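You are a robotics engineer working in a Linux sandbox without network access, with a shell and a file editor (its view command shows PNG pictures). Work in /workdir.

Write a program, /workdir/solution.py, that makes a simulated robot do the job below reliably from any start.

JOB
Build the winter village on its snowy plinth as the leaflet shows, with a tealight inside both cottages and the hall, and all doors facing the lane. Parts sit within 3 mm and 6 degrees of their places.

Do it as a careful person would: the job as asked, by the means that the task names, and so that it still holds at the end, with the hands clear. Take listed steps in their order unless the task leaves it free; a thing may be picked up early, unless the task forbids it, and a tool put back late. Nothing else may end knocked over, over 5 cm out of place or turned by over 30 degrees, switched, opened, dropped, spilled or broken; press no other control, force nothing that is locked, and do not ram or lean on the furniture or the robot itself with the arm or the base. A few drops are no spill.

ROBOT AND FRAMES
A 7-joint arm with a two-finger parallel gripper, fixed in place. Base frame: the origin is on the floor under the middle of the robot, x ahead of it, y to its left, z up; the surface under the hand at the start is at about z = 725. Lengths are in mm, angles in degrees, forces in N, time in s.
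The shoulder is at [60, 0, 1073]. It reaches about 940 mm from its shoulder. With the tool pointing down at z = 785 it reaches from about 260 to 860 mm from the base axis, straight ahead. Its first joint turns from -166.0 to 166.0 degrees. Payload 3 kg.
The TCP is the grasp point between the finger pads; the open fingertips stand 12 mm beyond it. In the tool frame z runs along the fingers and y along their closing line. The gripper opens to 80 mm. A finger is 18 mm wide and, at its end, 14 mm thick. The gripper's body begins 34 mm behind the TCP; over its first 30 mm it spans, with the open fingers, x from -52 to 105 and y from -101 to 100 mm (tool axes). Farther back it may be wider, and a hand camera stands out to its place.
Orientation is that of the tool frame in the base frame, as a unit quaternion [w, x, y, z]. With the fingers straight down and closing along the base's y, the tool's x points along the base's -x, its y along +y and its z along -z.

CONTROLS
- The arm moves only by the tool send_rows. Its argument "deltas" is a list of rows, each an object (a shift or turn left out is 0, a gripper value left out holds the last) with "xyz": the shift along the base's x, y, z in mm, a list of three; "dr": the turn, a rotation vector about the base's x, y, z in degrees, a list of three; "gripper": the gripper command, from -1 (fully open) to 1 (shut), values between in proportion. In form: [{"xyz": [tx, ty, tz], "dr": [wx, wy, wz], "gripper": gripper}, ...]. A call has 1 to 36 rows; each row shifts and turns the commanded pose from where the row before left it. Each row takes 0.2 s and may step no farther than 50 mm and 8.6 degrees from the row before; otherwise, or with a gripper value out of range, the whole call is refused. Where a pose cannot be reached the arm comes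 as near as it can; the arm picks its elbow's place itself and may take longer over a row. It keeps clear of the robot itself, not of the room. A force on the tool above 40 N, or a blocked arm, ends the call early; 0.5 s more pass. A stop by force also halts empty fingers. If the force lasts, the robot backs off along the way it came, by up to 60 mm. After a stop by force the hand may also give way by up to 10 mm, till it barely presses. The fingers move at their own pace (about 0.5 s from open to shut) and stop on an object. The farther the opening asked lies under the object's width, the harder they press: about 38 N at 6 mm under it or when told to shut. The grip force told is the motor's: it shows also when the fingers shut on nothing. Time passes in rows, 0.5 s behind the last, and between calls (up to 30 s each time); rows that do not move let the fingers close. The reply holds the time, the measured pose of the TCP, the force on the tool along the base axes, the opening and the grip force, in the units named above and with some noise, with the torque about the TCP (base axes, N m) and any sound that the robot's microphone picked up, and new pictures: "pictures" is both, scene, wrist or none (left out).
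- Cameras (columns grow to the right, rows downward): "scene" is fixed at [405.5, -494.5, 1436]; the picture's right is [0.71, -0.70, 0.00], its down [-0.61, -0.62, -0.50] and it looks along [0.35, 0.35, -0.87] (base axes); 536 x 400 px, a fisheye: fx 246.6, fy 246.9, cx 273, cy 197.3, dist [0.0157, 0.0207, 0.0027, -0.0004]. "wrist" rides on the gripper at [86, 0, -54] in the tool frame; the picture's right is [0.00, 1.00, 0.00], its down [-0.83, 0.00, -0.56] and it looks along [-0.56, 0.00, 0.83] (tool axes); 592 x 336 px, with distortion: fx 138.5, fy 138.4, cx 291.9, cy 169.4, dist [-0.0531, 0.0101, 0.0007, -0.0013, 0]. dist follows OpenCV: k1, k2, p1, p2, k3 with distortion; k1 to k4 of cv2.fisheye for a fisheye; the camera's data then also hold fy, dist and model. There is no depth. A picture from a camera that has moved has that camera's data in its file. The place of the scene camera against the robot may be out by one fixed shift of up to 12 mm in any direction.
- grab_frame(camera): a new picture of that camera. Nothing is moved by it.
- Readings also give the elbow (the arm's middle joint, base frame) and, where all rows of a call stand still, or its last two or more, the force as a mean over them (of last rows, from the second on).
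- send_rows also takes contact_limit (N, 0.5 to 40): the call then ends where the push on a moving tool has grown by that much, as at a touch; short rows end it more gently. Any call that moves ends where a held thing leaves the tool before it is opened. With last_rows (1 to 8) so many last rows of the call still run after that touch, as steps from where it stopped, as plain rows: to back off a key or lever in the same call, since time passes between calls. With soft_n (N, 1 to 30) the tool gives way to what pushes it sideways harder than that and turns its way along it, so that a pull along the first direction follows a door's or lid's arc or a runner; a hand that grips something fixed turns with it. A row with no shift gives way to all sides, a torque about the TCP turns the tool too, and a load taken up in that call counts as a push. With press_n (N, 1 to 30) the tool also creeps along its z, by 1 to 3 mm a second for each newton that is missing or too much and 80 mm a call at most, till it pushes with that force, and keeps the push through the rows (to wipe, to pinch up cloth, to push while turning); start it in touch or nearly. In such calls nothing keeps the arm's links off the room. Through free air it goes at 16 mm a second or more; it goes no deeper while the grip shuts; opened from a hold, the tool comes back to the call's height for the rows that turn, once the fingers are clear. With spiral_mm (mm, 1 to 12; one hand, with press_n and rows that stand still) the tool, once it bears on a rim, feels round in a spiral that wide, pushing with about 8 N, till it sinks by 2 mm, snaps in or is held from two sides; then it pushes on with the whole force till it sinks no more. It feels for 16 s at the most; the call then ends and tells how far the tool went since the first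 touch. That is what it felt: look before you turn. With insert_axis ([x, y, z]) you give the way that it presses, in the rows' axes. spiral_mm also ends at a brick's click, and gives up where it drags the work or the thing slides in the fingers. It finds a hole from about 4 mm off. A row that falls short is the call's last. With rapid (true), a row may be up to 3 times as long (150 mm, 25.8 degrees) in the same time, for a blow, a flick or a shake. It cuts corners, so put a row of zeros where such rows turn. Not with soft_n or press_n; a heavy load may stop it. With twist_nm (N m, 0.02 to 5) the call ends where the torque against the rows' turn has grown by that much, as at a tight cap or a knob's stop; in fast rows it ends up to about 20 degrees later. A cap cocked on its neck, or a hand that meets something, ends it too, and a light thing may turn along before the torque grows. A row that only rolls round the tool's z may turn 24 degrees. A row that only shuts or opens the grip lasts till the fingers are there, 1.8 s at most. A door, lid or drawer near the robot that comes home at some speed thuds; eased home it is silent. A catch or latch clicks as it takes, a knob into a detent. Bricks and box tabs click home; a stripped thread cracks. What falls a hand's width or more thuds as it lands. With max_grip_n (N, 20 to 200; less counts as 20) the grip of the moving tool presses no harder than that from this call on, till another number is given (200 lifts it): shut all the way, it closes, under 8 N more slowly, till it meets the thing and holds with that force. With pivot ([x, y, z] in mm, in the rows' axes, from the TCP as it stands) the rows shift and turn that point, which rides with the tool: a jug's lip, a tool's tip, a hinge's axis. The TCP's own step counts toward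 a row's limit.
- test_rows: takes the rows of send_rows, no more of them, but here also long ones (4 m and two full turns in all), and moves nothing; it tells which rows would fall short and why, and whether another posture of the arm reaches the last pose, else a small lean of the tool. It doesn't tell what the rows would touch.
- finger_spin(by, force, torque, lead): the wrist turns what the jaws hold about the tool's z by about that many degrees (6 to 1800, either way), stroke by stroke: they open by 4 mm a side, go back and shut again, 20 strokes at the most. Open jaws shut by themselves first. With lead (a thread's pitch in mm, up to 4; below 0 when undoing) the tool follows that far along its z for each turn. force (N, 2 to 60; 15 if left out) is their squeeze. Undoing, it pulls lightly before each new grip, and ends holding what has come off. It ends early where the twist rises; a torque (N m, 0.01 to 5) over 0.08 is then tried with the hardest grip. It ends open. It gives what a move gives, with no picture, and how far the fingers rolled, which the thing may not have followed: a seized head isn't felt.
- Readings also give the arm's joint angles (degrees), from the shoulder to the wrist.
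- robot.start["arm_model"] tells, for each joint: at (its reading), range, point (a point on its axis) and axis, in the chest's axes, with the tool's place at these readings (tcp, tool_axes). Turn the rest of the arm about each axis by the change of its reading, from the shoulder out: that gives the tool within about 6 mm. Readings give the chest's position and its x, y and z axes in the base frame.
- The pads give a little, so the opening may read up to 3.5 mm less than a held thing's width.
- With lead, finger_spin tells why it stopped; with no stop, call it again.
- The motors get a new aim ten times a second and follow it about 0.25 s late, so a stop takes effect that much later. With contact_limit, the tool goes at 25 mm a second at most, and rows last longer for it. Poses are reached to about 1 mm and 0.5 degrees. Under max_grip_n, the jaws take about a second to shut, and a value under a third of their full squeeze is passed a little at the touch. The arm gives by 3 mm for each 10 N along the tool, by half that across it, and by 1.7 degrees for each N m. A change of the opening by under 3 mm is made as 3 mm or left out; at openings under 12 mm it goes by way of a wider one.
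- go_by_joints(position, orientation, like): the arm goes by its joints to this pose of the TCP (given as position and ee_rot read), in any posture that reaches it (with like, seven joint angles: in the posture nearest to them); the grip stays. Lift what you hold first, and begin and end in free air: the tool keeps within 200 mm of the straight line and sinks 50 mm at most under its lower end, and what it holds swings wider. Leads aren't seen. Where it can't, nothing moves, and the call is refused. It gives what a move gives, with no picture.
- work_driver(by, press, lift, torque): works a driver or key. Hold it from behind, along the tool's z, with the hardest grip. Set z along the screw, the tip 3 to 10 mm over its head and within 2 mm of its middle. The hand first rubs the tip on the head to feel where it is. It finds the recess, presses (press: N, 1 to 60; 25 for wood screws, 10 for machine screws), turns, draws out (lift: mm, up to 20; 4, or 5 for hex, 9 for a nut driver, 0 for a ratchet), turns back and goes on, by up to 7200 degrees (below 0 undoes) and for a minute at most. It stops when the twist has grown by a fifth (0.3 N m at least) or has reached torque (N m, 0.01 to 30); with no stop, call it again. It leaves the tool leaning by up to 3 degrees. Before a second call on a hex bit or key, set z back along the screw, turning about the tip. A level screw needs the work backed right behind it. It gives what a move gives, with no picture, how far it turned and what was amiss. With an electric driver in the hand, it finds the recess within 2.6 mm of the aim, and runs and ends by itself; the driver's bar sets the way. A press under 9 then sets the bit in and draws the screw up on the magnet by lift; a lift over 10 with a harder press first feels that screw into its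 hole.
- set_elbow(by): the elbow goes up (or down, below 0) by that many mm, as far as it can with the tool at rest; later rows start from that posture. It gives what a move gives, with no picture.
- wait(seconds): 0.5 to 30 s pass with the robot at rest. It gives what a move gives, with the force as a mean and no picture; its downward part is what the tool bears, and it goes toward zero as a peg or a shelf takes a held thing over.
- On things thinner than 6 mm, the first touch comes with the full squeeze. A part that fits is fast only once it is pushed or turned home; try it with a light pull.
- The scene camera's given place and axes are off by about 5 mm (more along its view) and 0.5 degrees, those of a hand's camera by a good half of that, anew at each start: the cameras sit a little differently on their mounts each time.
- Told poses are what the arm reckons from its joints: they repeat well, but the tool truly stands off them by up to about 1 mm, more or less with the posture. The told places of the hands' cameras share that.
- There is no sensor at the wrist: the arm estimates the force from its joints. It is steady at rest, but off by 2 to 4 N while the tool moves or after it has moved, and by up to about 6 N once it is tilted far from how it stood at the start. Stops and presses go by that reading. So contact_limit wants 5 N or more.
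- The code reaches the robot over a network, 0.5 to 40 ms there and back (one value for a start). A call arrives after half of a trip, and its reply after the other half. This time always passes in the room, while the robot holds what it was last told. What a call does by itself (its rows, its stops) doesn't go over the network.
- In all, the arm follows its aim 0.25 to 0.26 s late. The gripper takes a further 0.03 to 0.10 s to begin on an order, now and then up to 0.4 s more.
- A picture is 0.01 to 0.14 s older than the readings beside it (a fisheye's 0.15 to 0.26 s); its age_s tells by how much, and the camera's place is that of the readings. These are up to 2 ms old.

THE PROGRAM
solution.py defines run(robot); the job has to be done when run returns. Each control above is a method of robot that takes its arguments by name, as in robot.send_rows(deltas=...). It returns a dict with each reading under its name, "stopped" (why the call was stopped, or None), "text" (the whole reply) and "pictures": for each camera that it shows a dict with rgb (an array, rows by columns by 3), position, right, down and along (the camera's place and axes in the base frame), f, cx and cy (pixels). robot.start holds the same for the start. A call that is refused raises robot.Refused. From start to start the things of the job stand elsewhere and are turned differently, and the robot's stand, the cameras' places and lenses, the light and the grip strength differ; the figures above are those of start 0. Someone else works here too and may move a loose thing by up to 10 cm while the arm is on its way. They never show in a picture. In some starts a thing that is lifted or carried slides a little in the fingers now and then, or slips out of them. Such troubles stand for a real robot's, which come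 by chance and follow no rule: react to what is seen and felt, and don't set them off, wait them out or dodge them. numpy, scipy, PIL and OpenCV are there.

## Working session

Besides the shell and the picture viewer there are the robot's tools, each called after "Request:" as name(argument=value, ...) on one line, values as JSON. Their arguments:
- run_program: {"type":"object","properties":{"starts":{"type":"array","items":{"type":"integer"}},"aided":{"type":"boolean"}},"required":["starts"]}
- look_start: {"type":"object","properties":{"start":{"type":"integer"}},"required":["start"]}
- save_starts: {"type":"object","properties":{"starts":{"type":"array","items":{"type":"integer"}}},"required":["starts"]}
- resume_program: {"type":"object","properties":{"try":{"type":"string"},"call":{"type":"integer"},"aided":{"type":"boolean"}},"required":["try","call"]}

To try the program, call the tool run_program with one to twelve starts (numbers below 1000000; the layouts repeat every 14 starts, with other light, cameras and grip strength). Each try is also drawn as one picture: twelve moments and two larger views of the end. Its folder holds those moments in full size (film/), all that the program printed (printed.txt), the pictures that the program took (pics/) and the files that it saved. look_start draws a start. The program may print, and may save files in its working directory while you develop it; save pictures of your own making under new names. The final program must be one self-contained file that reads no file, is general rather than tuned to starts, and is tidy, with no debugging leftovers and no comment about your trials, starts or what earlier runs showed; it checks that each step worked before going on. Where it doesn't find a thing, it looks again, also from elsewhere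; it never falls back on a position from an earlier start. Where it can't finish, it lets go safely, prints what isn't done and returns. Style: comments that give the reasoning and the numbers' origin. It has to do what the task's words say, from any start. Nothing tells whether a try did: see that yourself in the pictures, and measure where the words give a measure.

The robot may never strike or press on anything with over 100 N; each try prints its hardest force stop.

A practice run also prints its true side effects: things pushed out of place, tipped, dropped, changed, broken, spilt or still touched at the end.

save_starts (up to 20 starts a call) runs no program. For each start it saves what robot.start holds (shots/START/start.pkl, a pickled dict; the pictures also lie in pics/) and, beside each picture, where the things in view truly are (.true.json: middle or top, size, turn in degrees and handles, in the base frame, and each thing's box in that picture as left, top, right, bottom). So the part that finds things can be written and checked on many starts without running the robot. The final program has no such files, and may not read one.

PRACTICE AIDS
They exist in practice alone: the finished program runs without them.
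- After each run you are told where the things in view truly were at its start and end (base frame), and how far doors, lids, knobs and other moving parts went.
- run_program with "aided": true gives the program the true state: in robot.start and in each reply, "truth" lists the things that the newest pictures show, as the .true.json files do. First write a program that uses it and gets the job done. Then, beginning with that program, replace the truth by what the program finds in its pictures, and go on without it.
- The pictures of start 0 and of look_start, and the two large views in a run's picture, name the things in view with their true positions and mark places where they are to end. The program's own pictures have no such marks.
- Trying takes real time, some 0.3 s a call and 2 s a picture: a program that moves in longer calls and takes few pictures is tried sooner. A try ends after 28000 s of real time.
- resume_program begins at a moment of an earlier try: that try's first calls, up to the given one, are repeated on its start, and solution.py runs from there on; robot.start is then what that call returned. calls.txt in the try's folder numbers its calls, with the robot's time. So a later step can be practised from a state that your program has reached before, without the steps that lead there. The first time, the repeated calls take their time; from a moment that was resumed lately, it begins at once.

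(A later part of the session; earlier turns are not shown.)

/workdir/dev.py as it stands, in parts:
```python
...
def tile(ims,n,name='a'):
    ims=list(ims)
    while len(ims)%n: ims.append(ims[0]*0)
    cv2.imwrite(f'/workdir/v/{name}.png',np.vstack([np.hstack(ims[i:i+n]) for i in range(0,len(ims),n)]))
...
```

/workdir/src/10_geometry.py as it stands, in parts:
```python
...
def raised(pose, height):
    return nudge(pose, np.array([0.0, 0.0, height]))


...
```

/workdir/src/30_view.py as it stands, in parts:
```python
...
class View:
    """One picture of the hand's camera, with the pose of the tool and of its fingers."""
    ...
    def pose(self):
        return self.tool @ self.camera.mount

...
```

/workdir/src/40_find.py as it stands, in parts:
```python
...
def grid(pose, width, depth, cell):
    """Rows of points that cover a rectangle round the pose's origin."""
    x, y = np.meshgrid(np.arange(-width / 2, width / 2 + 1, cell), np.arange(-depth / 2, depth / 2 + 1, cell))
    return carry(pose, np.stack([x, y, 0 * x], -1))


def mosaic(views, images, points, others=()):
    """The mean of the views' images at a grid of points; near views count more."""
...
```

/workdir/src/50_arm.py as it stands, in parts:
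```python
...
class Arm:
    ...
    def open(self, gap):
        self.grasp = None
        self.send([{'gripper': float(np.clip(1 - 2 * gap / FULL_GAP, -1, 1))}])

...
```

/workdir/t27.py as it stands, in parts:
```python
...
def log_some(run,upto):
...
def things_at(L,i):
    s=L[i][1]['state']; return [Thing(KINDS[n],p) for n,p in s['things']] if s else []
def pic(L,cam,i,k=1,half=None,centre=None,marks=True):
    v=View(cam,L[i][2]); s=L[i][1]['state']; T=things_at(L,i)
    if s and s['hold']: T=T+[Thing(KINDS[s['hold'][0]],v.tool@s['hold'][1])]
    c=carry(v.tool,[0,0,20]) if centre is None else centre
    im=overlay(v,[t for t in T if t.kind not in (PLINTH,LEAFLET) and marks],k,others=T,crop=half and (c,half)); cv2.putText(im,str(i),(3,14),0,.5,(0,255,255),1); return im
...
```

```bash
cd /workdir && cat src/65_hold.py src/70_scene.py
```

```text
class Hold:
    """A part in the hand. The lines on it, as they looked when the fingers had shut, tell if it slides."""

    def __init__(self, part, view, width):
        self.part, self.width = part, width
        # The pads have centred the part; measuring it all the same cancels the camera's own error.
        fit(part, [view], [0.01, 0.7, 0.01, 0.01, 0.01, 0.01], reaches=(2, 1.3), axes=view.tool[:3, :3])
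        self.pose = self.first = invert(view.tool) @ part.pose
        eye = carry(invert(part.pose), view.pose[:3, 3])
        skin = np.vstack([solid.skin(0.8) for solid in part.shape.solids])
        # A little outside the surface, the spots take in the outline as well.
        spots = (skin[:, :3] + 0.8 * skin[:, 3:])[(unit(eye - skin[:, :3]) * skin[:, 3:]).sum(axis=1) > -0.1]
        spots = spots[~part.shape.hides(spots, eye, 0) & view.shows(carry(part.pose, spots))]
        pixels = view.project(carry(part.pose, spots))
        lines = sample(view.crests(0), pixels)
        chosen = np.unique((pixels * 1.5).round(), axis=0, return_index=True)[1]
        chosen = chosen[lines[chosen, 0] + lines[chosen, 2] > 0.6]
        chosen = chosen[::len(chosen) // 400 + 1]
        self.spots, self.lines = spots[chosen], lines[chosen] * (1, 2, 1)

    def follow(self, view):
        """Notes how the part has slid and pitched between the pads; tells how well its lines then fit."""
        if len(self.spots) < 20:
            return 1.0
        down, ahead, pitch = np.array(list(itertools.product(
            np.arange(-1, 14.1, 0.5), np.arange(-2, 2.1, 1), np.arange(-18, 18.1, 1.5)))).T
        closing = view.tool[:3, 1]
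        steps = np.c_[np.outer(down, (0, 0, -1)) + np.outer(ahead, np.cross(closing, (0, 0, 1))), np.outer(pitch, closing)]
        poses = np.r_[[view.tool @ self.pose], nudge(view.tool, steps) @ self.first]
        fits = (sample(view.crests(0), view.project(carry_all(poses, self.spots))) * self.lines).sum(axis=2).mean(axis=1)
        # The background differs from the first picture's, so a slide has to fit clearly better.
        best = np.argmax(fits - np.r_[0, 0.02 + 0.004 * np.abs(down) + 0.02 * np.abs(ahead) + 0.1 * ramp(np.abs(pitch), 0, 4.5)])
        self.debug = fits[0], fits[1:].max(), np.r_[down, 0][best - 1], np.r_[ahead, 0][best - 1], np.r_[pitch, 0][best - 1]
        self.part.pose = poses[best]
        self.pose = invert(view.tool) @ poses[best]
        return fits[best]


# ---------------------------------------------------------------------------- keeping an eye on

LEAST_EDGES = 0.33      # of a part's edges, 0.4 to 0.9 are found where it stands
DOOR_SHOWS = 0.45       # about halfway between a plain wall's sign and a front's
OVERHEAD = 325.0        # the TCP's height over the table from which it clears the leaflet


class Scene:
    """Keeps track of where everything is, and takes the hand round it."""

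    def __init__(self, arm):
        self.arm = arm
        self.table = self.plinth = self.planner = self.hold = None
        self.loose, self.built = [], {}
        self.lost = []          # parts that have left their last known pose
        self.strayed = set()    # parts that were found again, and may be upside down
        self.sightings = {}     # for each loose part, views of it since it last moved

    @property
    def things(self):
        return [self.plinth, *self.table.leaflet, *self.built.values(), *self.loose]

    def others(self, part):
        return [thing for thing in self.things if thing is not part]

    @property
    def level(self):
        return self.plinth.pose[2, 3]

    @property
    def floor(self):
        """Loose parts may be moved, so the empty hand keeps over the tallest of them wherever it stands."""
        return self.level + max([40] + [part.shape.high[2] for part in self.loose]
                                + [PLINTH_TOP + 2 * part.shape.size for part in self.lost])

    def seat(self, step):
        if step.on:
            support = self.built[step.on]
            return raised(support.pose, support.shape.high[2] - step.kind.depth)
        return self.plinth.pose @ frame([step.x, step.y, PLINTH_TOP - step.kind.depth])

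    def add(self, part, views=()):
        self.loose.append(part)
        self.sightings[part] = list(views)

    def remove(self, part):
        self.loose = [other for other in self.loose if other is not part]
        self.built = {name: other for name, other in self.built.items() if other is not part}
        self.sightings.pop(part, None)

    def lose(self, part):
        self.remove(part)
        self.lost.append(part)

    def hover(self, tool, part):
        """The pose straight over tool in which the hand stands clear above a part and all loose ones."""
        lowest = min(piece.bottom for piece in hand_at(tool, FULL_GAP))
        return raised(tool, max(max(part.top, self.floor) + HEADROOM + 5 - lowest, 0))

    def travel(self, goal):
        """Takes the hand and what it holds to goal; tells whether there is a way."""
        load = self.hold and Thing(self.hold.part.kind, self.hold.pose)
        route = self.planner.route(self.arm.aim, goal, self.arm.gap, self.things, self.level if load else self.floor, load)
        if route:
            self.arm.follow(route)
            self.arm.move(goal)
        return bool(route)

    def look(self):
        view = self.arm.look()
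        for part in self.loose:
            if part.distance_to(view.tool[:3, 3]) < 200:
                self.sightings[part] = self.sightings[part][-19:] + [view]
        return view

    def look_from(self, poses):
        """A list with the view from the first of poses that the hand gets to; empty if there is none."""
        for pose in poses:
            if self.planner.room(pose, self.arm.gap, self.things) > 0.9 and self.planner.reaches(pose) and self.travel(pose):
                return [self.look()]
        return []

    def look_round(self, point, twists=(-125, -40, 40, 125)):
        """Views of a place from several sides, from as near as is safe."""
        kinematics, views = self.arm.kinematics, []
        azimuth, radius = kinematics.azimuth(point), np.linalg.norm((point - kinematics.shoulder)[:2])
        for twist in sorted(twists, key=lambda twist: twist * np.sign(-self.planner.twist(self.arm.aim))):
            # Where the place is out of reach, the hand stays nearer to the middle of the arm's range.
            views += self.look_from(
                tool_frame(carry(frame([*kinematics.shoulder[:2], self.floor], azimuth),
                                 [radius + np.clip(550 - radius, -pull, pull), 0, height]),
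                           azimuth + twist + self.planner.untwisted)
                for pull in (0, 50, 100, 170, 250) for height in (40, 80, 120, 160))
        return views

    def sweep(self, turn=0):
        """Views of all that the arm reaches: one pass near the robot, one farther out. turn varies them."""
        arm, views = self.arm, []
        if not self.planner or not self.travel(tool_frame([500, 0, TABLE + OVERHEAD], 0)):
            arm.move(raised(arm.aim, TABLE + OVERHEAD - arm.aim[2, 3]))
        stops = [(azimuth, 450, turn - 80) for azimuth in range(85, -66, -30)]
        stops += [(azimuth, 600, turn + 90) for azimuth in range(-45, 96, 28)]
        for azimuth, radius, twist in stops:
            place = carry(frame(arm.kinematics.shoulder, azimuth), [radius, 0, 0])
            if arm.swing(tool_frame([*place[:2], TABLE + OVERHEAD], azimuth + twist)):
                views.append(arm.look())
        return views

    def survey(self, turn):
        """Finds the plinth, the mat, the leaflet and the parts, and calibrates the camera on the way."""
        self.planner, self.loose = None, []
        views = self.sweep(turn)
        self.plinth = Thing(PLINTH, find_plinth(views, TABLE))
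        if fit(self.plinth, views, [8, 8, 1, 0.01, 0.01, 3], reaches=(5, 4, 3, 2, 1.3, 1.3), calibrate=True) < 0.5:
            raise Setback('the plinth is not to be seen')
        self.table = Table(self.plinth, views, self.arm.kinematics.shoulder)
        self.table.measure(views)
        if self.table.find_leaflet(views) < 0.2:
            raise Setback('the leaflet is not to be seen')
        self.planner = Planner(self.table, self.arm.kinematics)
        self.take_stock([step.kind for step in STEPS], views)
        # Only close views from several sides and leans tell the camera's place from the plinth's.
        for side, twist, lean in ((-1, 170, 0), (-1, 90, -25), (0, 0, -35), (1, -80, -25), (1, -80, 15)):
            spot = carry(frame(self.plinth.pose[:3, 3], yaw_of(self.table.pose)), [110 * side, 0, 160])
            views += self.look_from([tool_frame(spot, self.arm.kinematics.azimuth(spot) + twist, lean)])
        fit(self.plinth, views, [2, 2, 2, 0.01, 0.01, 1], reaches=(3, 2, 1.3, 1.3, 1.3), calibrate=True)
        self.table.pose[2, 3] = self.level
        self.planner = Planner(self.table, self.arm.kinematics)
        for part in self.loose:
            part.pose[2, 3] = self.level
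            self.table.merit(part, views, self.things)
        self.lost = [Thing(kind, self.table.pose) for kind in self.take_stock(self.missing(), views)]

    def missing(self):
        """The kinds of the parts that are neither built nor known to lie somewhere."""
        known = collections.Counter(thing.kind for thing in self.things)
        return list((collections.Counter(step.kind for step in STEPS) - known).elements())

    def take_stock(self, kinds, views):
        """Seeks parts that stand on the mat; returns the kinds that are still missing."""
        kinds = list(kinds)
        for part in self.table.find_parts(kinds, views, self.things):
            kinds.remove(part.kind)
            self.add(part, views)
        return kinds

    def review(self, parts, views):
        """Counts as lost those parts that the views would show if they were still in their place."""
        for part in list(parts):
            others = self.others(part)
            shown = [view for view in views if np.linalg.norm(part.middle - view.pose[:3, 3]) < 300
                     and in_sight(view, part, others) > 0.5]
            if not shown:
                continue
            trial = Thing(part.kind, part.pose)
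            edges = fit(trial, shown, freedom(part, 3, 4), others, reaches=(4, 3, 2, 1.3))
            if edges < LEAST_EDGES and (self.table.likeness(part, shown, others) or 0) < 0.4:
                self.lose(part)
            elif edges > 1.5 * LEAST_EDGES and trial.distance_to(part.middle) > 3 and part in self.loose:
                part.pose = trial.pose

    def search(self):
        """Finds the lost parts: round where they were, else on the whole table."""
        while self.lost:
            part = max(self.lost, key=lambda part: part.shape.size)
            self.arm.open(FULL_GAP)
            views = self.look_round(part.middle)
            # What fell may have knocked other parts over.
            self.review(self.loose + list(self.built.values()), views)
            found = self.table.find_parts([part.kind], views, self.things, part.middle)
            self.lost.remove(part)
            if found:
                self.add(found[0], views)
                self.strayed.add(found[0])
            else:
                self.take_stock([part.kind], self.sweep())

    def find_door(self, part):
        """Turns the part's pose so that its door looks along its -y; tells whether it saw enough for that."""
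        turns = range(0, 360, part.kind.period)
        for _ in range(len(turns) + 1):
            signs = door_signs(part, self.sightings[part], self.things)
            doors = [turn for turn in signs if signs[turn] > DOOR_SHOWS]
            unseen = sorted(set(turns) - set(signs))
            if len(doors) == 1:
                break
            views = self.look_from(
                frame(part.pose[:3, 3], yaw_of(part.pose) + turn + aside)
                @ tool_frame([0, part.shape.low[1] - back, part.shape.high[2] + 50], 90, lean)
                for aside in (0, 35, -35) for back, lean in ((50, 0), (0, 0), (-40, 25)) for turn in doors or unseen)
            if not views:
                # Where only one wall cannot be looked at, the door has to be there.
                doors = doors or unseen * (part not in self.strayed)
                break
            self.review(self.loose, views)
            if self.lost:
                raise Setback('parts have been moved')
        if len(doors) == 1:
            part.pose = part.pose @ frame(yaw=doors[0])
        return len(doors) == 1

    def register(self, view, part):
        """The correction that takes the built things to where a view has them, as the arm stands now."""
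        seen = Thing(PLINTH, self.plinth.pose)
        if fit(seen, [view], [2, 2, 0.8, 0.1, 0.1, 0.4], self.others(self.plinth) + [part], reaches=(4, 2.5, 1.5, 1.3)) < 0.3:
            self.follow_plinth([view])
            raise Setback('the plinth was not where it had been')
        return seen.pose @ invert(self.plinth.pose)

    def follow_plinth(self, views):
        """Finds the plinth anew from higher up, and moves what is built on it along."""
        for _ in range(2):
            self.arm.send(self.arm.rows_along([raised(self.arm.aim, 60)]))
            views = views + [self.arm.look()]
        pose = find_plinth(views, self.level)
        # Houses hide the recesses that tell its front from its back, and nobody turns it round.
        turn = 180 * (abs(wrap(yaw_of(pose) - yaw_of(self.plinth.pose))) > 90)
        trials = [Thing(PLINTH, start) for start in (self.plinth.pose, pose @ frame(yaw=turn))]
        shares = [fit(trial, views, upright(PLINTH, 8, 3), reaches=(5, 4, 3, 2, 1.3)) for trial in trials]
        if max(shares) > 0.25:
            shift = trials[np.argmax(shares)].pose @ invert(self.plinth.pose)
            for thing in (self.plinth, *self.built.values()):
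                thing.pose = shift @ thing.pose
```

```bash
cd /workdir && cat src/80_job.py x_stat.py mk.py ev.py dev.py t27.py sub.py
```

```text
# ------------------------------------------------------------------------------------- the job

GOES = 14               # at each step; standing a fallen part up may take three of them
SEATED = 2.0            # a part that stops higher than this over its seat stands on the rim


class Builder:
    """Takes the leaflet's steps one by one, and puts right what goes wrong."""

    def __init__(self, robot):
        self.arm = Arm(robot)
        self.scene = Scene(self.arm)
        self.failed = []        # poses of the tool in which a grip came to nothing

    def withdraw(self, part, gap):
        """Opens the fingers and takes the hand off a part, up to where it is clear of all loose ones."""
        self.arm.open(gap)
        out = entry_to(self.arm.aim, part)
        self.arm.send(self.arm.rows_along([out, out, self.scene.hover(out, part)], pace=30))

    def pick(self, part, plan):
        arm, scene = self.arm, self.scene
        if not scene.travel(scene.hover(entry_to(part.pose @ plan.grip, part), part)):
            self.failed.append(part.pose @ plan.grip)
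            raise Setback('there is no way to it')
        arm.open(opening(plan.width))
        above = scene.look()
        scene.review(scene.loose, [above])
        if scene.lost:
            raise Setback('parts have been moved')
        # One view tells the place of a part that stands on the mat; a fallen one needs those before it too.
        views = [above] if stands(part) else scene.sightings[part][-5:]
        fit(part, views, freedom(part, 3, 3), scene.things)
        tool = part.pose @ plan.grip
        entry = entry_to(tool, part)
        if scene.planner.room(tool, arm.gap, scene.others(part)) <= 0:
            raise Setback('the hand has less room than it seemed')
        try:
            # Fast through what the look has shown to be free, then by feel.
            arm.move(scene.hover(entry, part), raised(entry, max(part.top + 27 - entry[2, 3], 0)))
            arm.move(raised(entry, arm.aim[2, 3] - entry[2, 3]), entry, tool, contact_limit=TOUCH)
            beside = arm.look()
            if fit(Thing(part.kind, part.pose), [beside], freedom(part, 1.5, 2), scene.others(part)) < 0.25:
                raise Setback('it is not between the fingers')
            # The two heights together tell the part's distance from its offset.
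            fit(part, views + [beside], np.maximum(freedom(part, 2, 2), (0, 0, 0.7, 0, 0, 0)), scene.things)
            arm.move(part.pose @ plan.grip, pace=5)
            arm.shut(plan.width)
        except Setback:
            self.failed.append(tool)
            self.withdraw(part, opening(plan.width))
            scene.lose(part)
            raise
        # The pads have centred the part between them and turned it to lie along them.
        pose = invert(plan.grip)
        pose[[0, 2], 3] = (invert(arm.pose) @ part.pose)[[0, 2], 3]
        part.pose = arm.pose @ pose
        scene.remove(part)
        scene.hold = Hold(part, arm.look(), plan.width)

    def bring(self, pose, height):
        """Carries the held part to so high over a pose, and looks how it sits in the fingers there."""
        if not self.scene.travel(raised(pose @ invert(self.scene.hold.pose), height)):
            raise Setback('there is no way to carry it')
        view = self.arm.look()
        return view, self.scene.hold.follow(view)

    def set_down(self, pose):
        """Puts the held part on the mat."""
        scene, hold = self.scene, self.scene.hold
        self.bring(pose, HEADROOM + 5)
        self.arm.lower(raised(pose @ invert(hold.pose), -8))
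        scene.hold, hold.part.pose = None, pose
        self.withdraw(hold.part, opening(hold.width))
        scene.add(hold.part)
        # What was let go of at a slant has yet to be seen at rest.
        if stands(hold.part):
            scene.review([hold.part], [scene.look()])
        else:
            scene.lose(hold.part)

    def set_aside(self, part, suits=lambda pose: True):
        """Takes a part to a free spot, standing it up if it lies; tells whether there was a way to."""
        plan = self.scene.planner.plan_aside(part, self.scene.things, self.failed, suits)
        if plan:
            self.pick(part, plan)
            self.set_down(plan.turn)
        return bool(plan)

    def insert(self, step, turn):
        """Lowers the held part into its seat; tells whether it went home."""
        arm, scene, hold = self.arm, self.scene, self.scene.hold
        goal = scene.seat(step) @ turn
        # Walls have to come down over their tealight's flame.
        clear = max([step.kind.depth] + [thing.top - goal[2, 3] for thing in scene.built.values()
                                         if thing.kind is TEALIGHT and thing.distance_to(goal[:3, 3]) < 5 and not step.on])
        view, sure = self.bring(goal, clear + HEADROOM)
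        if sure < 0.15:
            raise Setback('it has turned in the fingers')
        tool = scene.register(view, hold.part) @ goal @ invert(hold.pose)
        arm.move(raised(tool, clear + 8), pace=10)
        arm.move(raised(tool, step.kind.depth + 3), contact_limit=TOUCH)
        view = arm.look()
        hold.follow(view)
        tool = scene.register(view, hold.part) @ goal @ invert(hold.pose)
        arm.move(raised(tool, step.kind.depth + 3), pace=3)
        arm.lower(raised(tool, -4))
        if arm.pose[2, 3] - tool[2, 3] > SEATED:
            arm.send([{}] * 3, press_n=10, spiral_mm=4, insert_axis=[0, 0, -1])
        return arm.pose[2, 3] - tool[2, 3] <= SEATED

    def place(self, step, turn):
        scene, hold = self.scene, self.scene.hold
        if not (self.insert(step, turn) or self.insert(step, turn)):
            raise Setback('it does not go into its seat')
        part, scene.hold = hold.part, None
        part.pose = scene.seat(step) @ turn
        self.withdraw(part, release(hold.width))
        scene.built[step.name] = part
        view = scene.look()
        scene.review([part], [view])
        if scene.lost:
            raise Setback('it did not stay in its seat')
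        # Where it has come to stand within its play matters for what goes on top.
        shift = scene.register(view, part)
        seen = Thing(part.kind, shift @ part.pose)
        fit(seen, [view], upright(part.kind, 1, 1), scene.others(part))
        part.pose = invert(shift) @ seen.pose

    def make_way(self, step, part):
        """Where no grip serves for a step: puts the part elsewhere, or else a loose part that is in the way."""
        scene, seat = self.scene, self.scene.seat(step)

        def suits(pose):
            return scene.planner.plan(Thing(part.kind, pose), seat, scene.others(part))

        def distance(other):
            return min(other.distance_to(part.middle), other.distance_to(seat[:3, 3]))

        if not (self.set_aside(part) if tilt_of(part.pose) > FALLEN else self.set_aside(part, suits)):
            near = sorted((other for other in scene.loose if other is not part and distance(other) < 160), key=distance)
            if not any(self.set_aside(other) for other in near):
                scene.lose(part)
                raise Setback('the hand has no room or reach to take it')

    def go_at(self, step):
        """Takes a step, or else does one thing that it waits for."""
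        scene, seat = self.scene, self.scene.seat(step)
        parts = [part for part in scene.loose if part.kind is step.kind]
        if not parts:
            scene.lost.append(Thing(step.kind, seat))
            raise Setback('it is not to be seen')
        # A part that has fallen or lies on the plinth is dealt with before it gets in the way.
        parts = sorted((part for part in parts if not stands(part) or part.bottom > scene.level + 5),
                       key=lambda part: part.distance_to(seat[:3, 3]))[:1] or parts
        if step.kind.front and tilt_of(parts[0].pose) <= FALLEN and not scene.find_door(parts[0]):
            return self.make_way(step, parts[0])
        if sits_in(parts[0], seat):
            scene.remove(parts[0])
            scene.built[step.name] = parts[0]
            return None
        for other in scene.loose:
            if other not in parts and other.gap_to(Thing(step.kind, seat), 3) < 3 and self.set_aside(other):
                return None
        plans = [(plan, part) for part in parts if tilt_of(part.pose) <= FALLEN
                 and (plan := scene.planner.plan(part, seat, scene.things, self.failed))]
        if not plans:
            return self.make_way(step, parts[0])
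        plan, part = max(plans, key=lambda entry: entry[0].merit)
        self.pick(part, plan)
        return self.place(step, plan.turn)

    def free_hand(self):
        """After a setback: puts down what is still held, so that it can be taken afresh."""
        arm, scene, hold = self.arm, self.scene, self.scene.hold
        if hold and arm.holds:
            grip = Grip(0, hold.width, [invert(hold.pose)], resting_pose(hold, arm))
            for pose in itertools.islice(scene.planner.rests(hold.part.kind, grip, arm.aim, scene.things), 3):
                try:
                    return self.set_down(pose)
                except Setback:
                    if not arm.holds:
                        break
        if scene.hold:
            hold.part.pose, scene.hold, arm.grasp = arm.pose @ hold.pose, None, None
            if arm.gap > 2:
                # It may hang on by a tip, and should fall no farther than it must.
                arm.lower(raised(arm.aim, -min(60, max(hold.part.bottom - scene.level, 0))))
            scene.lose(hold.part)
            self.withdraw(hold.part, opening(hold.width))
        return None

    def inspect(self):
        """Looks the village over from both ends; what is out of its place counts as lost."""
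        scene = self.scene
        self.arm.open(FULL_GAP)
        views = [view for x in (-130, 130) for view in scene.look_round(carry(scene.plinth.pose, [x, -20, 0]), (-110, 0, 110))]
        scene.review(scene.built.values(), views)

    def build(self):
        """Returns what is not done, each with the reason."""
        scene, goes, reasons = self.scene, collections.Counter(), {}
        for turn in (0, 60, -25):
            try:
                scene.survey(turn)
                break
            except Setback as setback:
                reasons = {step.name: str(setback) for step in STEPS}
        else:
            return reasons
        while goes[None] < 4:
            step = next((step for step in STEPS if step.name not in scene.built and goes[step.name] < GOES
                         and (step.on is None or step.on in scene.built)), None)
            name = step and step.name
            goes[name] += 1
            try:
                self.free_hand()
                scene.search()
                if step and (step.on is None or step.on in scene.built):
                    self.go_at(step)
                elif not step:
                    self.inspect()
                    if not scene.lost:
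                        break
            except Setback as setback:
                reasons[name] = str(setback)
        return {step.name: reasons.get(step.name, 'what it stands on is missing')
                for step in STEPS if step.name not in scene.built}


def sits_in(part, seat):
    """Whether a part is in its seat as closely as pictures can tell."""
    step, period = step_between(seat, part.pose), 360 if part.kind.front else part.kind.period
    return np.linalg.norm(step[:3]) < 2.5 and tilt_of(part.pose) < 4 and (
        not period or abs((step[5] + period / 2) % period - period / 2) < 4)


def resting_pose(hold, arm):
    part = Thing(hold.part.kind, arm.aim @ hold.pose)
    if tilt_of(part.pose) < FALLEN:
        return frame()
    return nudge(part.pose, -np.r_[part.middle[:2], part.bottom])


def run(robot):
    undone = Builder(robot).build()
    for name, reason in undone.items():
        print(f'Not done: {name} ({reason}).')
import pickle, traceback, time, zlib
np.set_printoptions(suppress=True,precision=1,linewidth=200)
DBG=open('debug.txt','w'); LOG=open('log.pkl','wb')
def dbg(*a): print(*a,file=DBG,flush=True)
NAMES={'snowy plinth':PLINTH,'battery tealight':TEALIGHT,'red cottage':RED,'blue cottage':BLUE,'short snowy roof':SHORT_ROOF,'long snowy roof':LONG_ROOF,'cream church hall':HALL,'cream church tower':TOWER,'brown belfry':BELFRY,'teal spire':SPIRE,'green wooden fir':FIR,'black lamp post':LAMP,'brown picket fence':FENCE,'winter village leaflet':LEAFLET}
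class Spy:
    def __init__(s,robot): s.r=robot; s.start=robot.start; s.Refused=robot.Refused; s.n=0; s.tag=''; s.seen={}; pickle.dump(robot.start,LOG)
    def __getattr__(s,name):
        def call(**k):
            try: r=getattr(s.r,name)(**k)
            except s.Refused as e:
                dbg('   [ REFUSED',name,str(e)[:150],']'); raise
            s.n+=1
            sc=B.scene; state=None
            if r['pictures'] and sc.planner:
                state=dict(things=[(t.kind.name,t.pose.copy()) for t in sc.things],lost=[(t.kind.name,t.pose.copy()) for t in sc.lost],table=(sc.table.pose.copy(),sc.table.size,sc.table.cast),hold=sc.hold and (sc.hold.part.kind.name,sc.hold.pose.copy()))
            pickle.dump((name,dict(k,tag=s.tag,state=state),r),LOG); LOG.flush()
            extra=[l for l in r['text'].split('\n') if l.split(':')[0] not in ('t','position','ee_rot','wrist_force','wrist_torque','finger_gap','finger_force','joint angles','elbow','chest position','chest axes','truth') and 'pics/' not in l and 'joints allow' not in l and not l.startswith('truth') and 'mean' not in l and 'stops so far' not in l and not l.startswith('stopped') and 'max_grip' not in l and 'grip presses' not in l]
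            if (r['stopped'] and 'as was asked' not in r['stopped']) or extra: dbg('   [',s.n,name,'t',r['t'],(r['stopped'] or '')[:70],extra,r['position'],r['wrist_force'],r['finger_gap'],']')
            return r
        return call
def lean(p): return round(np.degrees(np.arctan2(*((frame(yaw=-yaw_of(p))@p)[[0,2],2]*(1,-1)))))
def true_of(reply,thing,far=40):
    c=[t for t in reply.get('truth',[]) if NAMES.get(t['name']) is thing.kind]
    if not c: return None
    t=min(c,key=lambda t:np.linalg.norm(np.array(t['centre'])-thing.middle))
    return t if np.linalg.norm(np.array(t['centre'])-thing.middle)<far else None
def err(thing,far=40):
    t=true_of(B.arm.reply,thing,far)
    if t is None: return 'no truth'
    P=360 if thing.kind.front else thing.kind.period
    return f"err {thing.middle-t['centre']} yaw {((yaw_of(thing.pose)-t['yaw']+P/2)%P-P/2 if P else 0):.1f} tilt {tilt_of(thing.pose):.0f}/{t['tilt']}"
def at(): return f'call {B.arm.robot.n} t {B.arm.reply["t"]}'
def wrapm(cls,name,after=None,before=None):
    f=getattr(cls,name)
    def g(self,*a,**k):
        if before: before(self,*a)
        r=f(self,*a,**k)
        if after: after(self,r,*a)
        return r
    setattr(cls,name,g)
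wrapm(Scene,'survey',lambda s,r,turn:dbg('survey',len(s.loose),'level',round(s.level,2),'mount',step_between(s.arm.camera.told_mount,s.arm.camera.mount).round(2).tolist(),'plinth',err(s.plinth)))
wrapm(Builder,'pick',lambda b,r,part,plan:dbg(f' pick {part.kind.name} {at()} merit {plan.merit:.2f} lean {lean(plan.grip)} h {plan.grip[2,3]:.0f} gap {b.arm.gap} of {plan.width}',err(part)))
wrapm(Builder,'place',lambda b,r,step,turn:dbg(f' placed {step.name} {at()} off',step_between(b.scene.seat(step),b.scene.built[step.name].pose)[:3],err(b.scene.built[step.name])))
wrapm(Builder,'set_down',lambda b,r,pose:dbg(f' ASIDE {at()}',pose[:3,3],'tilt',round(tilt_of(pose))))
wrapm(Builder,'inspect',lambda b,r:dbg(' INSPECTED',at(),len(b.scene.built)))
wrapm(Scene,'lose',lambda s,r,part:dbg('  LOST',part.kind.name,part.middle,at(),err(part,250)))
wrapm(Scene,'add',lambda s,r,part,*v:s.arm.robot.n>40 and dbg('  FOUND',part.kind.name,part.middle,at(),err(part,250)))
def followed(h,r,view):
    d=step_between(h.first,h.pose)
    if np.abs(d).max()>2 or r<.25: dbg('  SLID',h.part.kind.name,at(),d,round(r,2),err(h.part))
wrapm(Hold,'follow',followed)
def sb(self,msg): Exception.__init__(self,msg); dbg('SETBACK',msg,at(),B.arm.reply['position'],B.arm.gap)
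Setback.__init__=sb
def run(robot):
    global B
    spy=Spy(robot); t0=time.process_time(); B=Builder(spy)
    try: print(main(B))
    except Exception: traceback.print_exc(file=DBG); print('CRASH')
    print('cpu',round(time.process_time()-t0),'built',len(B.scene.built),'calls',spy.n)
def main(b): return b.build()
import sys,glob
files=sorted(glob.glob('/workdir/src/*.py'))
def source(upto='99'): return ''.join(open(f).read() for f in files if f.split('/')[-1][:2]<=upto)
if __name__=='__main__':
    s=source(sys.argv[2] if len(sys.argv)>2 else '99')
    if len(sys.argv)>1 and sys.argv[1]!='-': s+='\n\n'+open(sys.argv[1]).read()
    open('/workdir/solution.py','w').write(s)
import sys,glob,re
for d in sorted(glob.glob(f'runs/{sys.argv[1]}*')):
    try: L=open(d+'/debug.txt').read().split('\n')
    except Exception: print(d,'no debug'); continue
    print('==',d[5:],sum(' placed' in l for l in L),'| last:',L[-2][:70] if len(L)>1 else '')
    for l in L:
        if any(k in l for k in ('SLID','SETBACK','LOST','FOUND','ASIDE','Error','REFUSED','DROP')): print(re.sub(r' +',' ',l)[:140])
        elif 'passed its limit' in l or 'blocked' in l or 'since the first touch' in l or 'out of reach' in l: print(l[:110])
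        elif l.startswith('survey') and not l.startswith('survey 18'): print(l[:20])
import pickle,glob,time,mk
exec(mk.source())
np.set_printoptions(suppress=True,precision=2,linewidth=200)
NAMES={'snowy plinth':PLINTH,'battery tealight':TEALIGHT,'red cottage':RED,'blue cottage':BLUE,'short snowy roof':SHORT_ROOF,'long snowy roof':LONG_ROOF,'cream church hall':HALL,'cream church tower':TOWER,'brown belfry':BELFRY,'teal spire':SPIRE,'green wooden fir':FIR,'black lamp post':LAMP,'brown picket fence':FENCE,'winter village leaflet':LEAFLET}
LOGS=sorted(glob.glob('/workdir/runs/01[23]_*/log.pkl'))
def truths(replies):
    T=[]
    for r in replies:
        for t in r.get('truth',[]):
            if t['name'] in NAMES:
                th=Thing(NAMES[t['name']],frame([*t['centre'][:2],t['foot_top_z'][0]+.3],t['yaw']))
                if not any(o.kind is th.kind and o.distance_to(th.pose[:3,3])<5 for o in T): T.append(th)
    return T
def load(f):
    st,L=pickle.load(open(f,'rb')); cam=Camera(st)
    return st,[View(cam,r) for r in L],truths([st]+L)
def overlay(v,things,k=2,others=None,crop=None):
    im=cv2.resize((v.light[...,::-1]**(.8/2.2)*255).clip(0,255).astype(np.uint8),None,fx=k,fy=k,interpolation=cv2.INTER_CUBIC)
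    for t in things:
        P=carry(t.pose,edges_in(v,t,things if others is None else others)[:,:3])
        for p in v.project(P): cv2.circle(im,tuple((((p+.5)*k-.5)*16).astype(int)),10,(255,0,255),-1,cv2.LINE_AA,4)
    if crop is not None:
        c=np.clip(v.project(crop[0]).astype(int),crop[1],[592-crop[1],336-crop[1]]); im=im[(c[1]-crop[1])*k:(c[1]+crop[1])*k,(c[0]-crop[1])*k:(c[0]+crop[1])*k]
    return im[::-1,::-1].copy()
def tile(ims,n,name='a'):
    ims=list(ims)
    while len(ims)%n: ims.append(ims[0]*0)
    cv2.imwrite(f'/workdir/v/{name}.png',np.vstack([np.hstack(ims[i:i+n]) for i in range(0,len(ims),n)]))
def log(run):
    import re,ast
    d=glob.glob(f'/workdir/runs/{run}')[0]; f=open(d+'/log.pkl','rb'); st=pickle.load(f); L=[]
    if isinstance(st,tuple): st,L=st
    while True:
        try: L.append(pickle.load(f))
        except Exception: break
    cam=Camera(st)
    m=re.search(r'mount (\[.*?\])',open(d+'/debug.txt').read())
    if m: cam.mount=nudge(cam.told_mount,np.array(ast.literal_eval(m.group(1))))
    return st,[None]+L,cam
def show(L,a,b,name=None,near=None):
    for i in range(a,b+1):
        n,k,r=L[i]; T=[t for t in r.get('truth',[]) if name and name in t['name'] and (near is None or np.linalg.norm(np.array(t['centre'][:2])-near)<130)] if r['pictures'] else []
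        print(i,n[:4],'PIC' if r['pictures'] else '',k.get('contact_limit',''),r['t'],r['position'],round(yaw_of(told_pose(r))),r['wrist_force'],r['finger_gap'],(r['stopped'] or '')[:30],[(t['centre'],t['yaw'],t['tilt']) for t in T])
import sys
exec(open('dev.py').read())
KINDS={s.kind.name:s.kind for s in STEPS}; KINDS.update(plinth=PLINTH,leaflet=LEAFLET)
def log_some(run,upto):
    import re,ast
    d=glob.glob(f'/workdir/runs/{run}')[0]; f=open(d+'/log.pkl','rb'); st=pickle.load(f); L=[None]
    while len(L)<=upto:
        try: L.append(pickle.load(f))
        except Exception: break
    cam=Camera(st); m=re.search(r'mount (\[.*?\])',open(d+'/debug.txt').read())
    if m: cam.mount=nudge(cam.told_mount,np.array(ast.literal_eval(m.group(1))))
    return st,L,cam
def things_at(L,i):
    s=L[i][1]['state']; return [Thing(KINDS[n],p) for n,p in s['things']] if s else []
def pic(L,cam,i,k=1,half=None,centre=None,marks=True):
    v=View(cam,L[i][2]); s=L[i][1]['state']; T=things_at(L,i)
    if s and s['hold']: T=T+[Thing(KINDS[s['hold'][0]],v.tool@s['hold'][1])]
    c=carry(v.tool,[0,0,20]) if centre is None else centre
    im=overlay(v,[t for t in T if t.kind not in (PLINTH,LEAFLET) and marks],k,others=T,crop=half and (c,half)); cv2.putText(im,str(i),(3,14),0,.5,(0,255,255),1); return im
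if __name__=='__main__':
    a,b=int(sys.argv[2]),int(sys.argv[3]); st,L,cam=log_some(sys.argv[1],b)
    P=[i for i in range(a,min(b+1,len(L))) if L[i][2]['pictures']]
    if len(sys.argv)>4 and 't' in sys.argv[4]:
        for i in range(a,min(b+1,len(L))):
            n,k,r=L[i]; print(i,n[:4],len(k.get('deltas',[])),'PIC' if r['pictures'] else '',k.get('contact_limit',''),r['t'],r['position'],round(yaw_of(told_pose(r))),r['wrist_force'],r['finger_gap'],r['finger_force'],(r['stopped'] or '')[:60])
    if len(sys.argv)>4 and 'w' in sys.argv[4]: tile([pic(L,cam,i,1,marks='n' not in sys.argv[4]) for i in P],2)
    else: tile([pic(L,cam,i,2,75,marks=len(sys.argv)<5 or 'n' not in sys.argv[4]) for i in P],4)
def sub(f,a,b):
    f=f if '/' in f or f.endswith('.py') else __import__('glob').glob(f'/workdir/src/{f}*')[0]
    s=open(f).read(); assert s.count(a)==1,(f,a[:60],s.count(a)); open(f,'w').write(s.replace(a,b))
```

```bash
cd /workdir && python t27.py 022_start30 226 262 t | cut -c1-190
```

```text
226 send 1   362.6 [616.2, -286.9, 844.5] 7 [0.8, -1.1, -2.0] 80.0 0.0 
227 send 10   365.2 [615.6, -276.5, 886.4] -44 [0.9, -0.1, -1.9] 80.0 0.1 
228 send 9   367.5 [617.3, -286.4, 899.4] -107 [-0.1, 0.0, -1.7] 80.0 0.1 
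229 send 1   368.2 [617.2, -286.5, 899.3] -107 [0.0, -0.1, -1.6] 80.0 0.1 
230 send 1 PIC  368.9 [617.2, -286.5, 899.3] -107 [-0.1, 0.1, -1.6] 80.0 0.1 
231 send 15   372.5 [617.0, -286.1, 898.7] -22 [-0.3, 0.1, -1.0] 80.0 0.1 
232 send 1   373.2 [617.0, -285.9, 898.8] -22 [-0.3, 0.1, -1.2] 80.0 0.0 
233 send 1 PIC  373.9 [617.0, -285.9, 898.7] -22 [-0.4, 0.1, -1.2] 80.0 0.1 
234 send 14   377.3 [616.8, -286.9, 899.6] 58 [0.4, -0.2, -1.2] 80.0 0.1 
235 send 1   378.0 [616.8, -286.8, 899.5] 58 [0.6, -0.1, -1.2] 80.0 0.0 
236 send 1 PIC  378.7 [616.9, -286.8, 899.6] 58 [0.3, -0.1, -1.1] 80.0 0.1 
237 send 15   382.3 [617.1, -286.4, 899.6] 143 [1.0, -0.3, -0.9] 80.0 0.1 
238 go_b 0   383.6 [616.7, -287.1, 899.2] 143 [0.7, -0.5, -1.2] 80.0 0.0 
239 send 1   384.4 [616.8, -286.8, 899.1] 143 [0.4, -0.7, -1.2] 80.0 0.0 
240 send 1 PIC  385.1 [616.8, -286.8, 899.1] 143 [0.5, -0.7, -1.2] 80.0 0.1 
241 send 11   389.5 [620.7, -277.8, 875.2] 83 [0.3, -0.3, -0.9] 80.0 0.1 
242 send 11   392.2 [625.0, -266.2, 845.5] 10 [0.2, -1.6, 0.6] 80.0 0.1 
243 go_b 0   393.5 [624.3, -265.6, 845.1] 10 [-0.4, -0.3, -1.8] 80.0 0.1 
244 send 1   394.2 [624.1, -265.8, 845.1] 10 [-0.1, -0.6, -1.5] 80.0 0.1 
245 send 1   395.3 [624.1, -265.8, 845.1] 10 [0.1, -0.6, -1.8] 28.2 0.0 
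246 send 1 PIC  396.0 [624.1, -265.8, 845.1] 10 [0.0, -0.6, -1.8] 28.2 0.2 
247 send 2   397.2 [624.8, -265.9, 811.4] 10 [-1.0, 0.0, -1.7] 28.2 0.1 
248 send 3  6.0 399.8 [624.2, -265.4, 769.8] 10 [-1.0, -0.8, -0.1] 28.2 0.1 
249 send 1 PIC  400.5 [624.1, -265.4, 769.9] 10 [-1.1, -0.7, 0.0] 28.2 0.1 
250 send 1   401.2 [624.2, -265.4, 769.9] 10 [-1.1, -0.8, -0.2] 28.2 0.1 
251 send 1   402.1 [625.1, -266.1, 770.0] 10 [-0.2, -0.9, 2.5] 15.6 23.1 
252 send 1 PIC  402.9 [625.0, -266.0, 770.0] 10 [-0.4, -0.9, 2.7] 15.6 23.3 
253 send 14   406.7 [372.2, -262.0, 864.6] 7 [1.3, -4.5, 2.2] 16.0 23.5 
254 send 1   407.4 [372.0, -262.8, 864.2] 7 [1.8, -4.1, 3.2] 15.8 23.0 
255 send 1 PIC  408.1 [371.9, -262.8, 864.1] 7 [1.7, -4.2, 3.4] 15.8 23.2 
256 send 1   409.3 [371.5, -260.6, 866.9] 7 [0.1, -1.8, -2.4] 15.8 23.3 
257 send 1  6.0 410.1 [372.2, -261.7, 865.5] 7 [0.3, -2.8, 2.0] 15.8 22.9 
258 send 1 PIC  410.8 [372.1, -261.7, 865.3] 7 [0.5, -2.9, 1.8] 15.8 23.0 
259 send 1   411.8 [372.4, -262.0, 865.1] 7 [0.6, -3.1, 3.0] 15.8 22.3 
260 send 6  6.0 413.1 [372.4, -262.1, 863.4] 7 [-0.1, -1.5, 0.2] 16.0 23.4 stopped in row 4: the force on the tool changed by as much a
261 send 3   427.5 [371.8, -261.8, 853.1] 8 [0.4, -1.1, 0.0] 16.0 23.0 stopped in row 3: it sank and bears again, or is held from t
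262 send 1   428.4 [371.5, -261.5, 852.9] 8 [1.3, 0.7, -0.7] 21.8 0.3 
```

```bash
cd /workdir && python ev.py 022_start30 | head -24 && python - <<'E'
import sys
sys.argv=['x']
exec(open('t27.py').read().split("if __name__")[0])
st,L,cam=log_some('022_start30',520)
P=[i for i in range(200,520) if L[i][2]['pictures']]
print(P)
tile([pic(L,cam,i,1,marks=False) for i in (230,264,266,437,441,446) if L[i][2]['pictures']] or [pic(L,cam,P[0])],2)
E
```

```text
== 022_start30 17 | last:  INSPECTED call 2268 t 3912.5 15
   [ 112 send_rows t 187.4 stopped in row 3: it sank and bears again, or is held from two sides;  ['the tool w
   [ 213 send_rows t 343.0 stopped in row 1: the force on the tool passed its limit at 40 N (the  [] [669.7, -
 SLID short roof call 218 t 351.5 [ 0. 0. 0. -0. -0. 0.] 0.15 no truth
SETBACK it has turned in the fingers call 218 t 351.5 [371.5, -261.9, 861.7] 16.2
 SLID short roof call 221 t 357.1 [ 0. -0. 5.5 0. 0. 0. ] 0.15 err [ -8.8 -14.6 20. ] yaw -2.7 tilt 1/0
 FOUND short roof [ 616.9 -286.5 754.6] call 224 t 360.8 err [ -8.1 -20.5 0.6] yaw -2.6 tilt 0/0
 LOST short roof [ 616.9 -286.5 754.6] call 225 t 361.6 err [ -8.1 -20.5 0.6] yaw -2.6 tilt 0/0
 ASIDE call 225 t 361.6 [ 616.9 -286.5 725.1] tilt 0
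 FOUND short roof [ 624.3 -265.7 754.6] call 240 t 385.1 err [-0.7 0.3 0.6] yaw -0.1 tilt 0/0
 SLID short roof call 255 t 408.1 [ 0.1 0. 14. -0. 0. -0. ] 0.22 err [-28.1 -2.1 -12. ] yaw 2.1 tilt 0/60
 SLID short roof call 258 t 410.8 [ 0.1 0. 14. 0. 0. 0. ] 0.18 err [-28. -1.9 -12.8] yaw 2.2 tilt 0/60
   [ 261 send_rows t 427.5 stopped in row 3: it sank and bears again, or is held from two sides;  ['the tool w
   [ 411 send_rows t 668.6 stopped in row 3: it sank and bears again, or is held from two sides;  ['the tool w
 SLID lamp call 429 t 696.9 [-0. -0. 3. -0. 0. 0.] 0.42 no truth
 SLID lamp call 432 t 699.5 [-0. -0. 3. -0. 0. -0.] 0.4 no truth
 LOST lamp [ 467.2 -201.8 778. ] call 437 t 705.3 no truth
SETBACK it did not stay in its seat call 437 t 705.3 [466.8, -201.5, 847.9] 22.4
 LOST short roof [ 372.4 -262.3 824.5] call 451 t 727.8 err [-44.6 -74.3 48.5] yaw -80.7 tilt 0/0
 SLID lamp call 538 t 883.7 [-0. 0. 0. -0. -0. -0.] 0.16 no truth
SETBACK the hand met something call 540 t 886.1 [464.7, -201.0, 808.0] 15.6
 SLID lamp call 543 t 890.7 [-0. 0. 0. -0. -0. -0.] 0.09 no truth
 FOUND lamp [595.8 -26.6 763.1] call 546 t 896.4 no truth
 LOST lamp [595.8 -26.6 763.1] call 547 t 897.1 no truth
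[202, 208, 211, 214, 218, 221, 225, 230, 233, 236, 240, 246, 249, 252, 255, 258, 264, 270, 273, 276, 281, 284, 289, 295, 298, 301, 306, 309, 314, 319, 322, 325, 330, 333, 338, 345, 348, 351, 356, 359, 364, 370, 373, 376, 381, 384, 389, 394, 397, 400, 405, 408, 414, 420, 423, 426, 429, 432, 437, 442, 445, 448, 451, 457, 459, 461, 463, 465, 467, 469, 471, 473, 475, 477, 479, 487, 490, 493, 496, 500, 502, 504, 506, 508, 510, 512, 514, 516, 518]
```

```bash
cd /workdir && python t27.py 022_start30 437 452 wn
```

```text
(no output)
```

View /workdir/v/a.png

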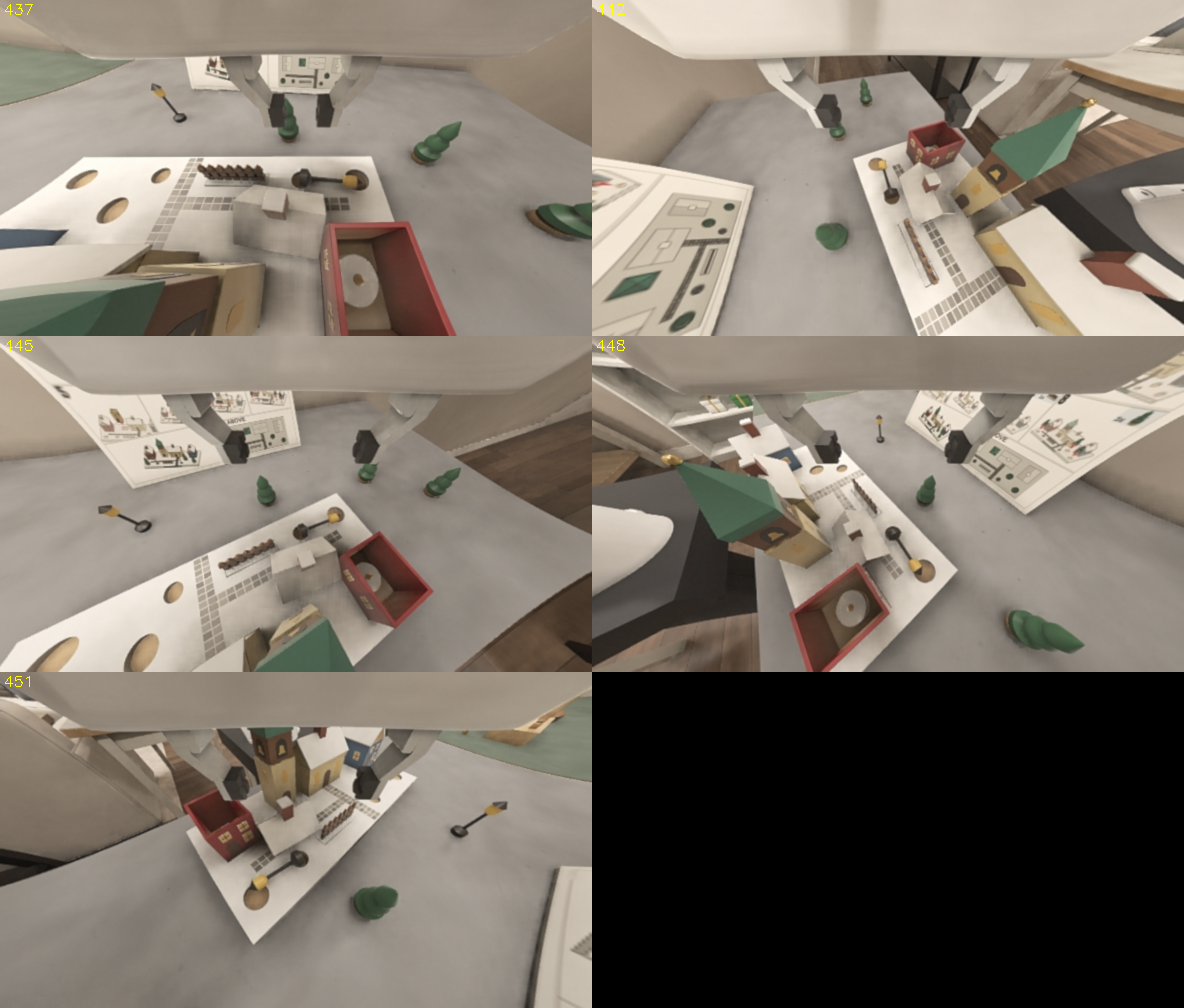

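```bash
cd /workdir && python - <<'E'
import sys
sys.argv=['x']
exec(open('t27.py').read().split("if __name__")[0])
st,L,cam=log_some('022_start37',60)
P=[i for i in range(1,60) if L[i][2]['pictures']]
T=things_at(L,P[-1]); V=[View(cam,L[i][2]) for i in P if i<45]
pts=grid(raised(T[0].pose,22),440,200,.4)
V=sorted(V,key=lambda v:np.linalg.norm(v.pose[:3,3]-T[0].middle))[:5]
im=np.dstack([mosaic(V,[v.light[...,c] for v in V],pts) for c in (2,1,0)])
im=(im.clip(0)**(1/2.2)*255).clip(0,255).astype(np.uint8)[::-1].copy()
for x in range(-200,201,50): cv2.line(im,(int((x+220)/.4),0),(int((x+220)/.4),8),(0,0,255)); cv2.putText(im,str(x),(int((x+220)/.4)-10,22),0,.4,(0,0,255))
for y in range(-80,81,20): cv2.line(im,(0,int((100-y)/.4)),(8,int((100-y)/.4)),(0,0,255)); cv2.putText(im,str(y),(10,int((100-y)/.4)+4),0,.4,(0,0,255))
cv2.imwrite('v/a.png',im)
E
```

```text
(no output)
```

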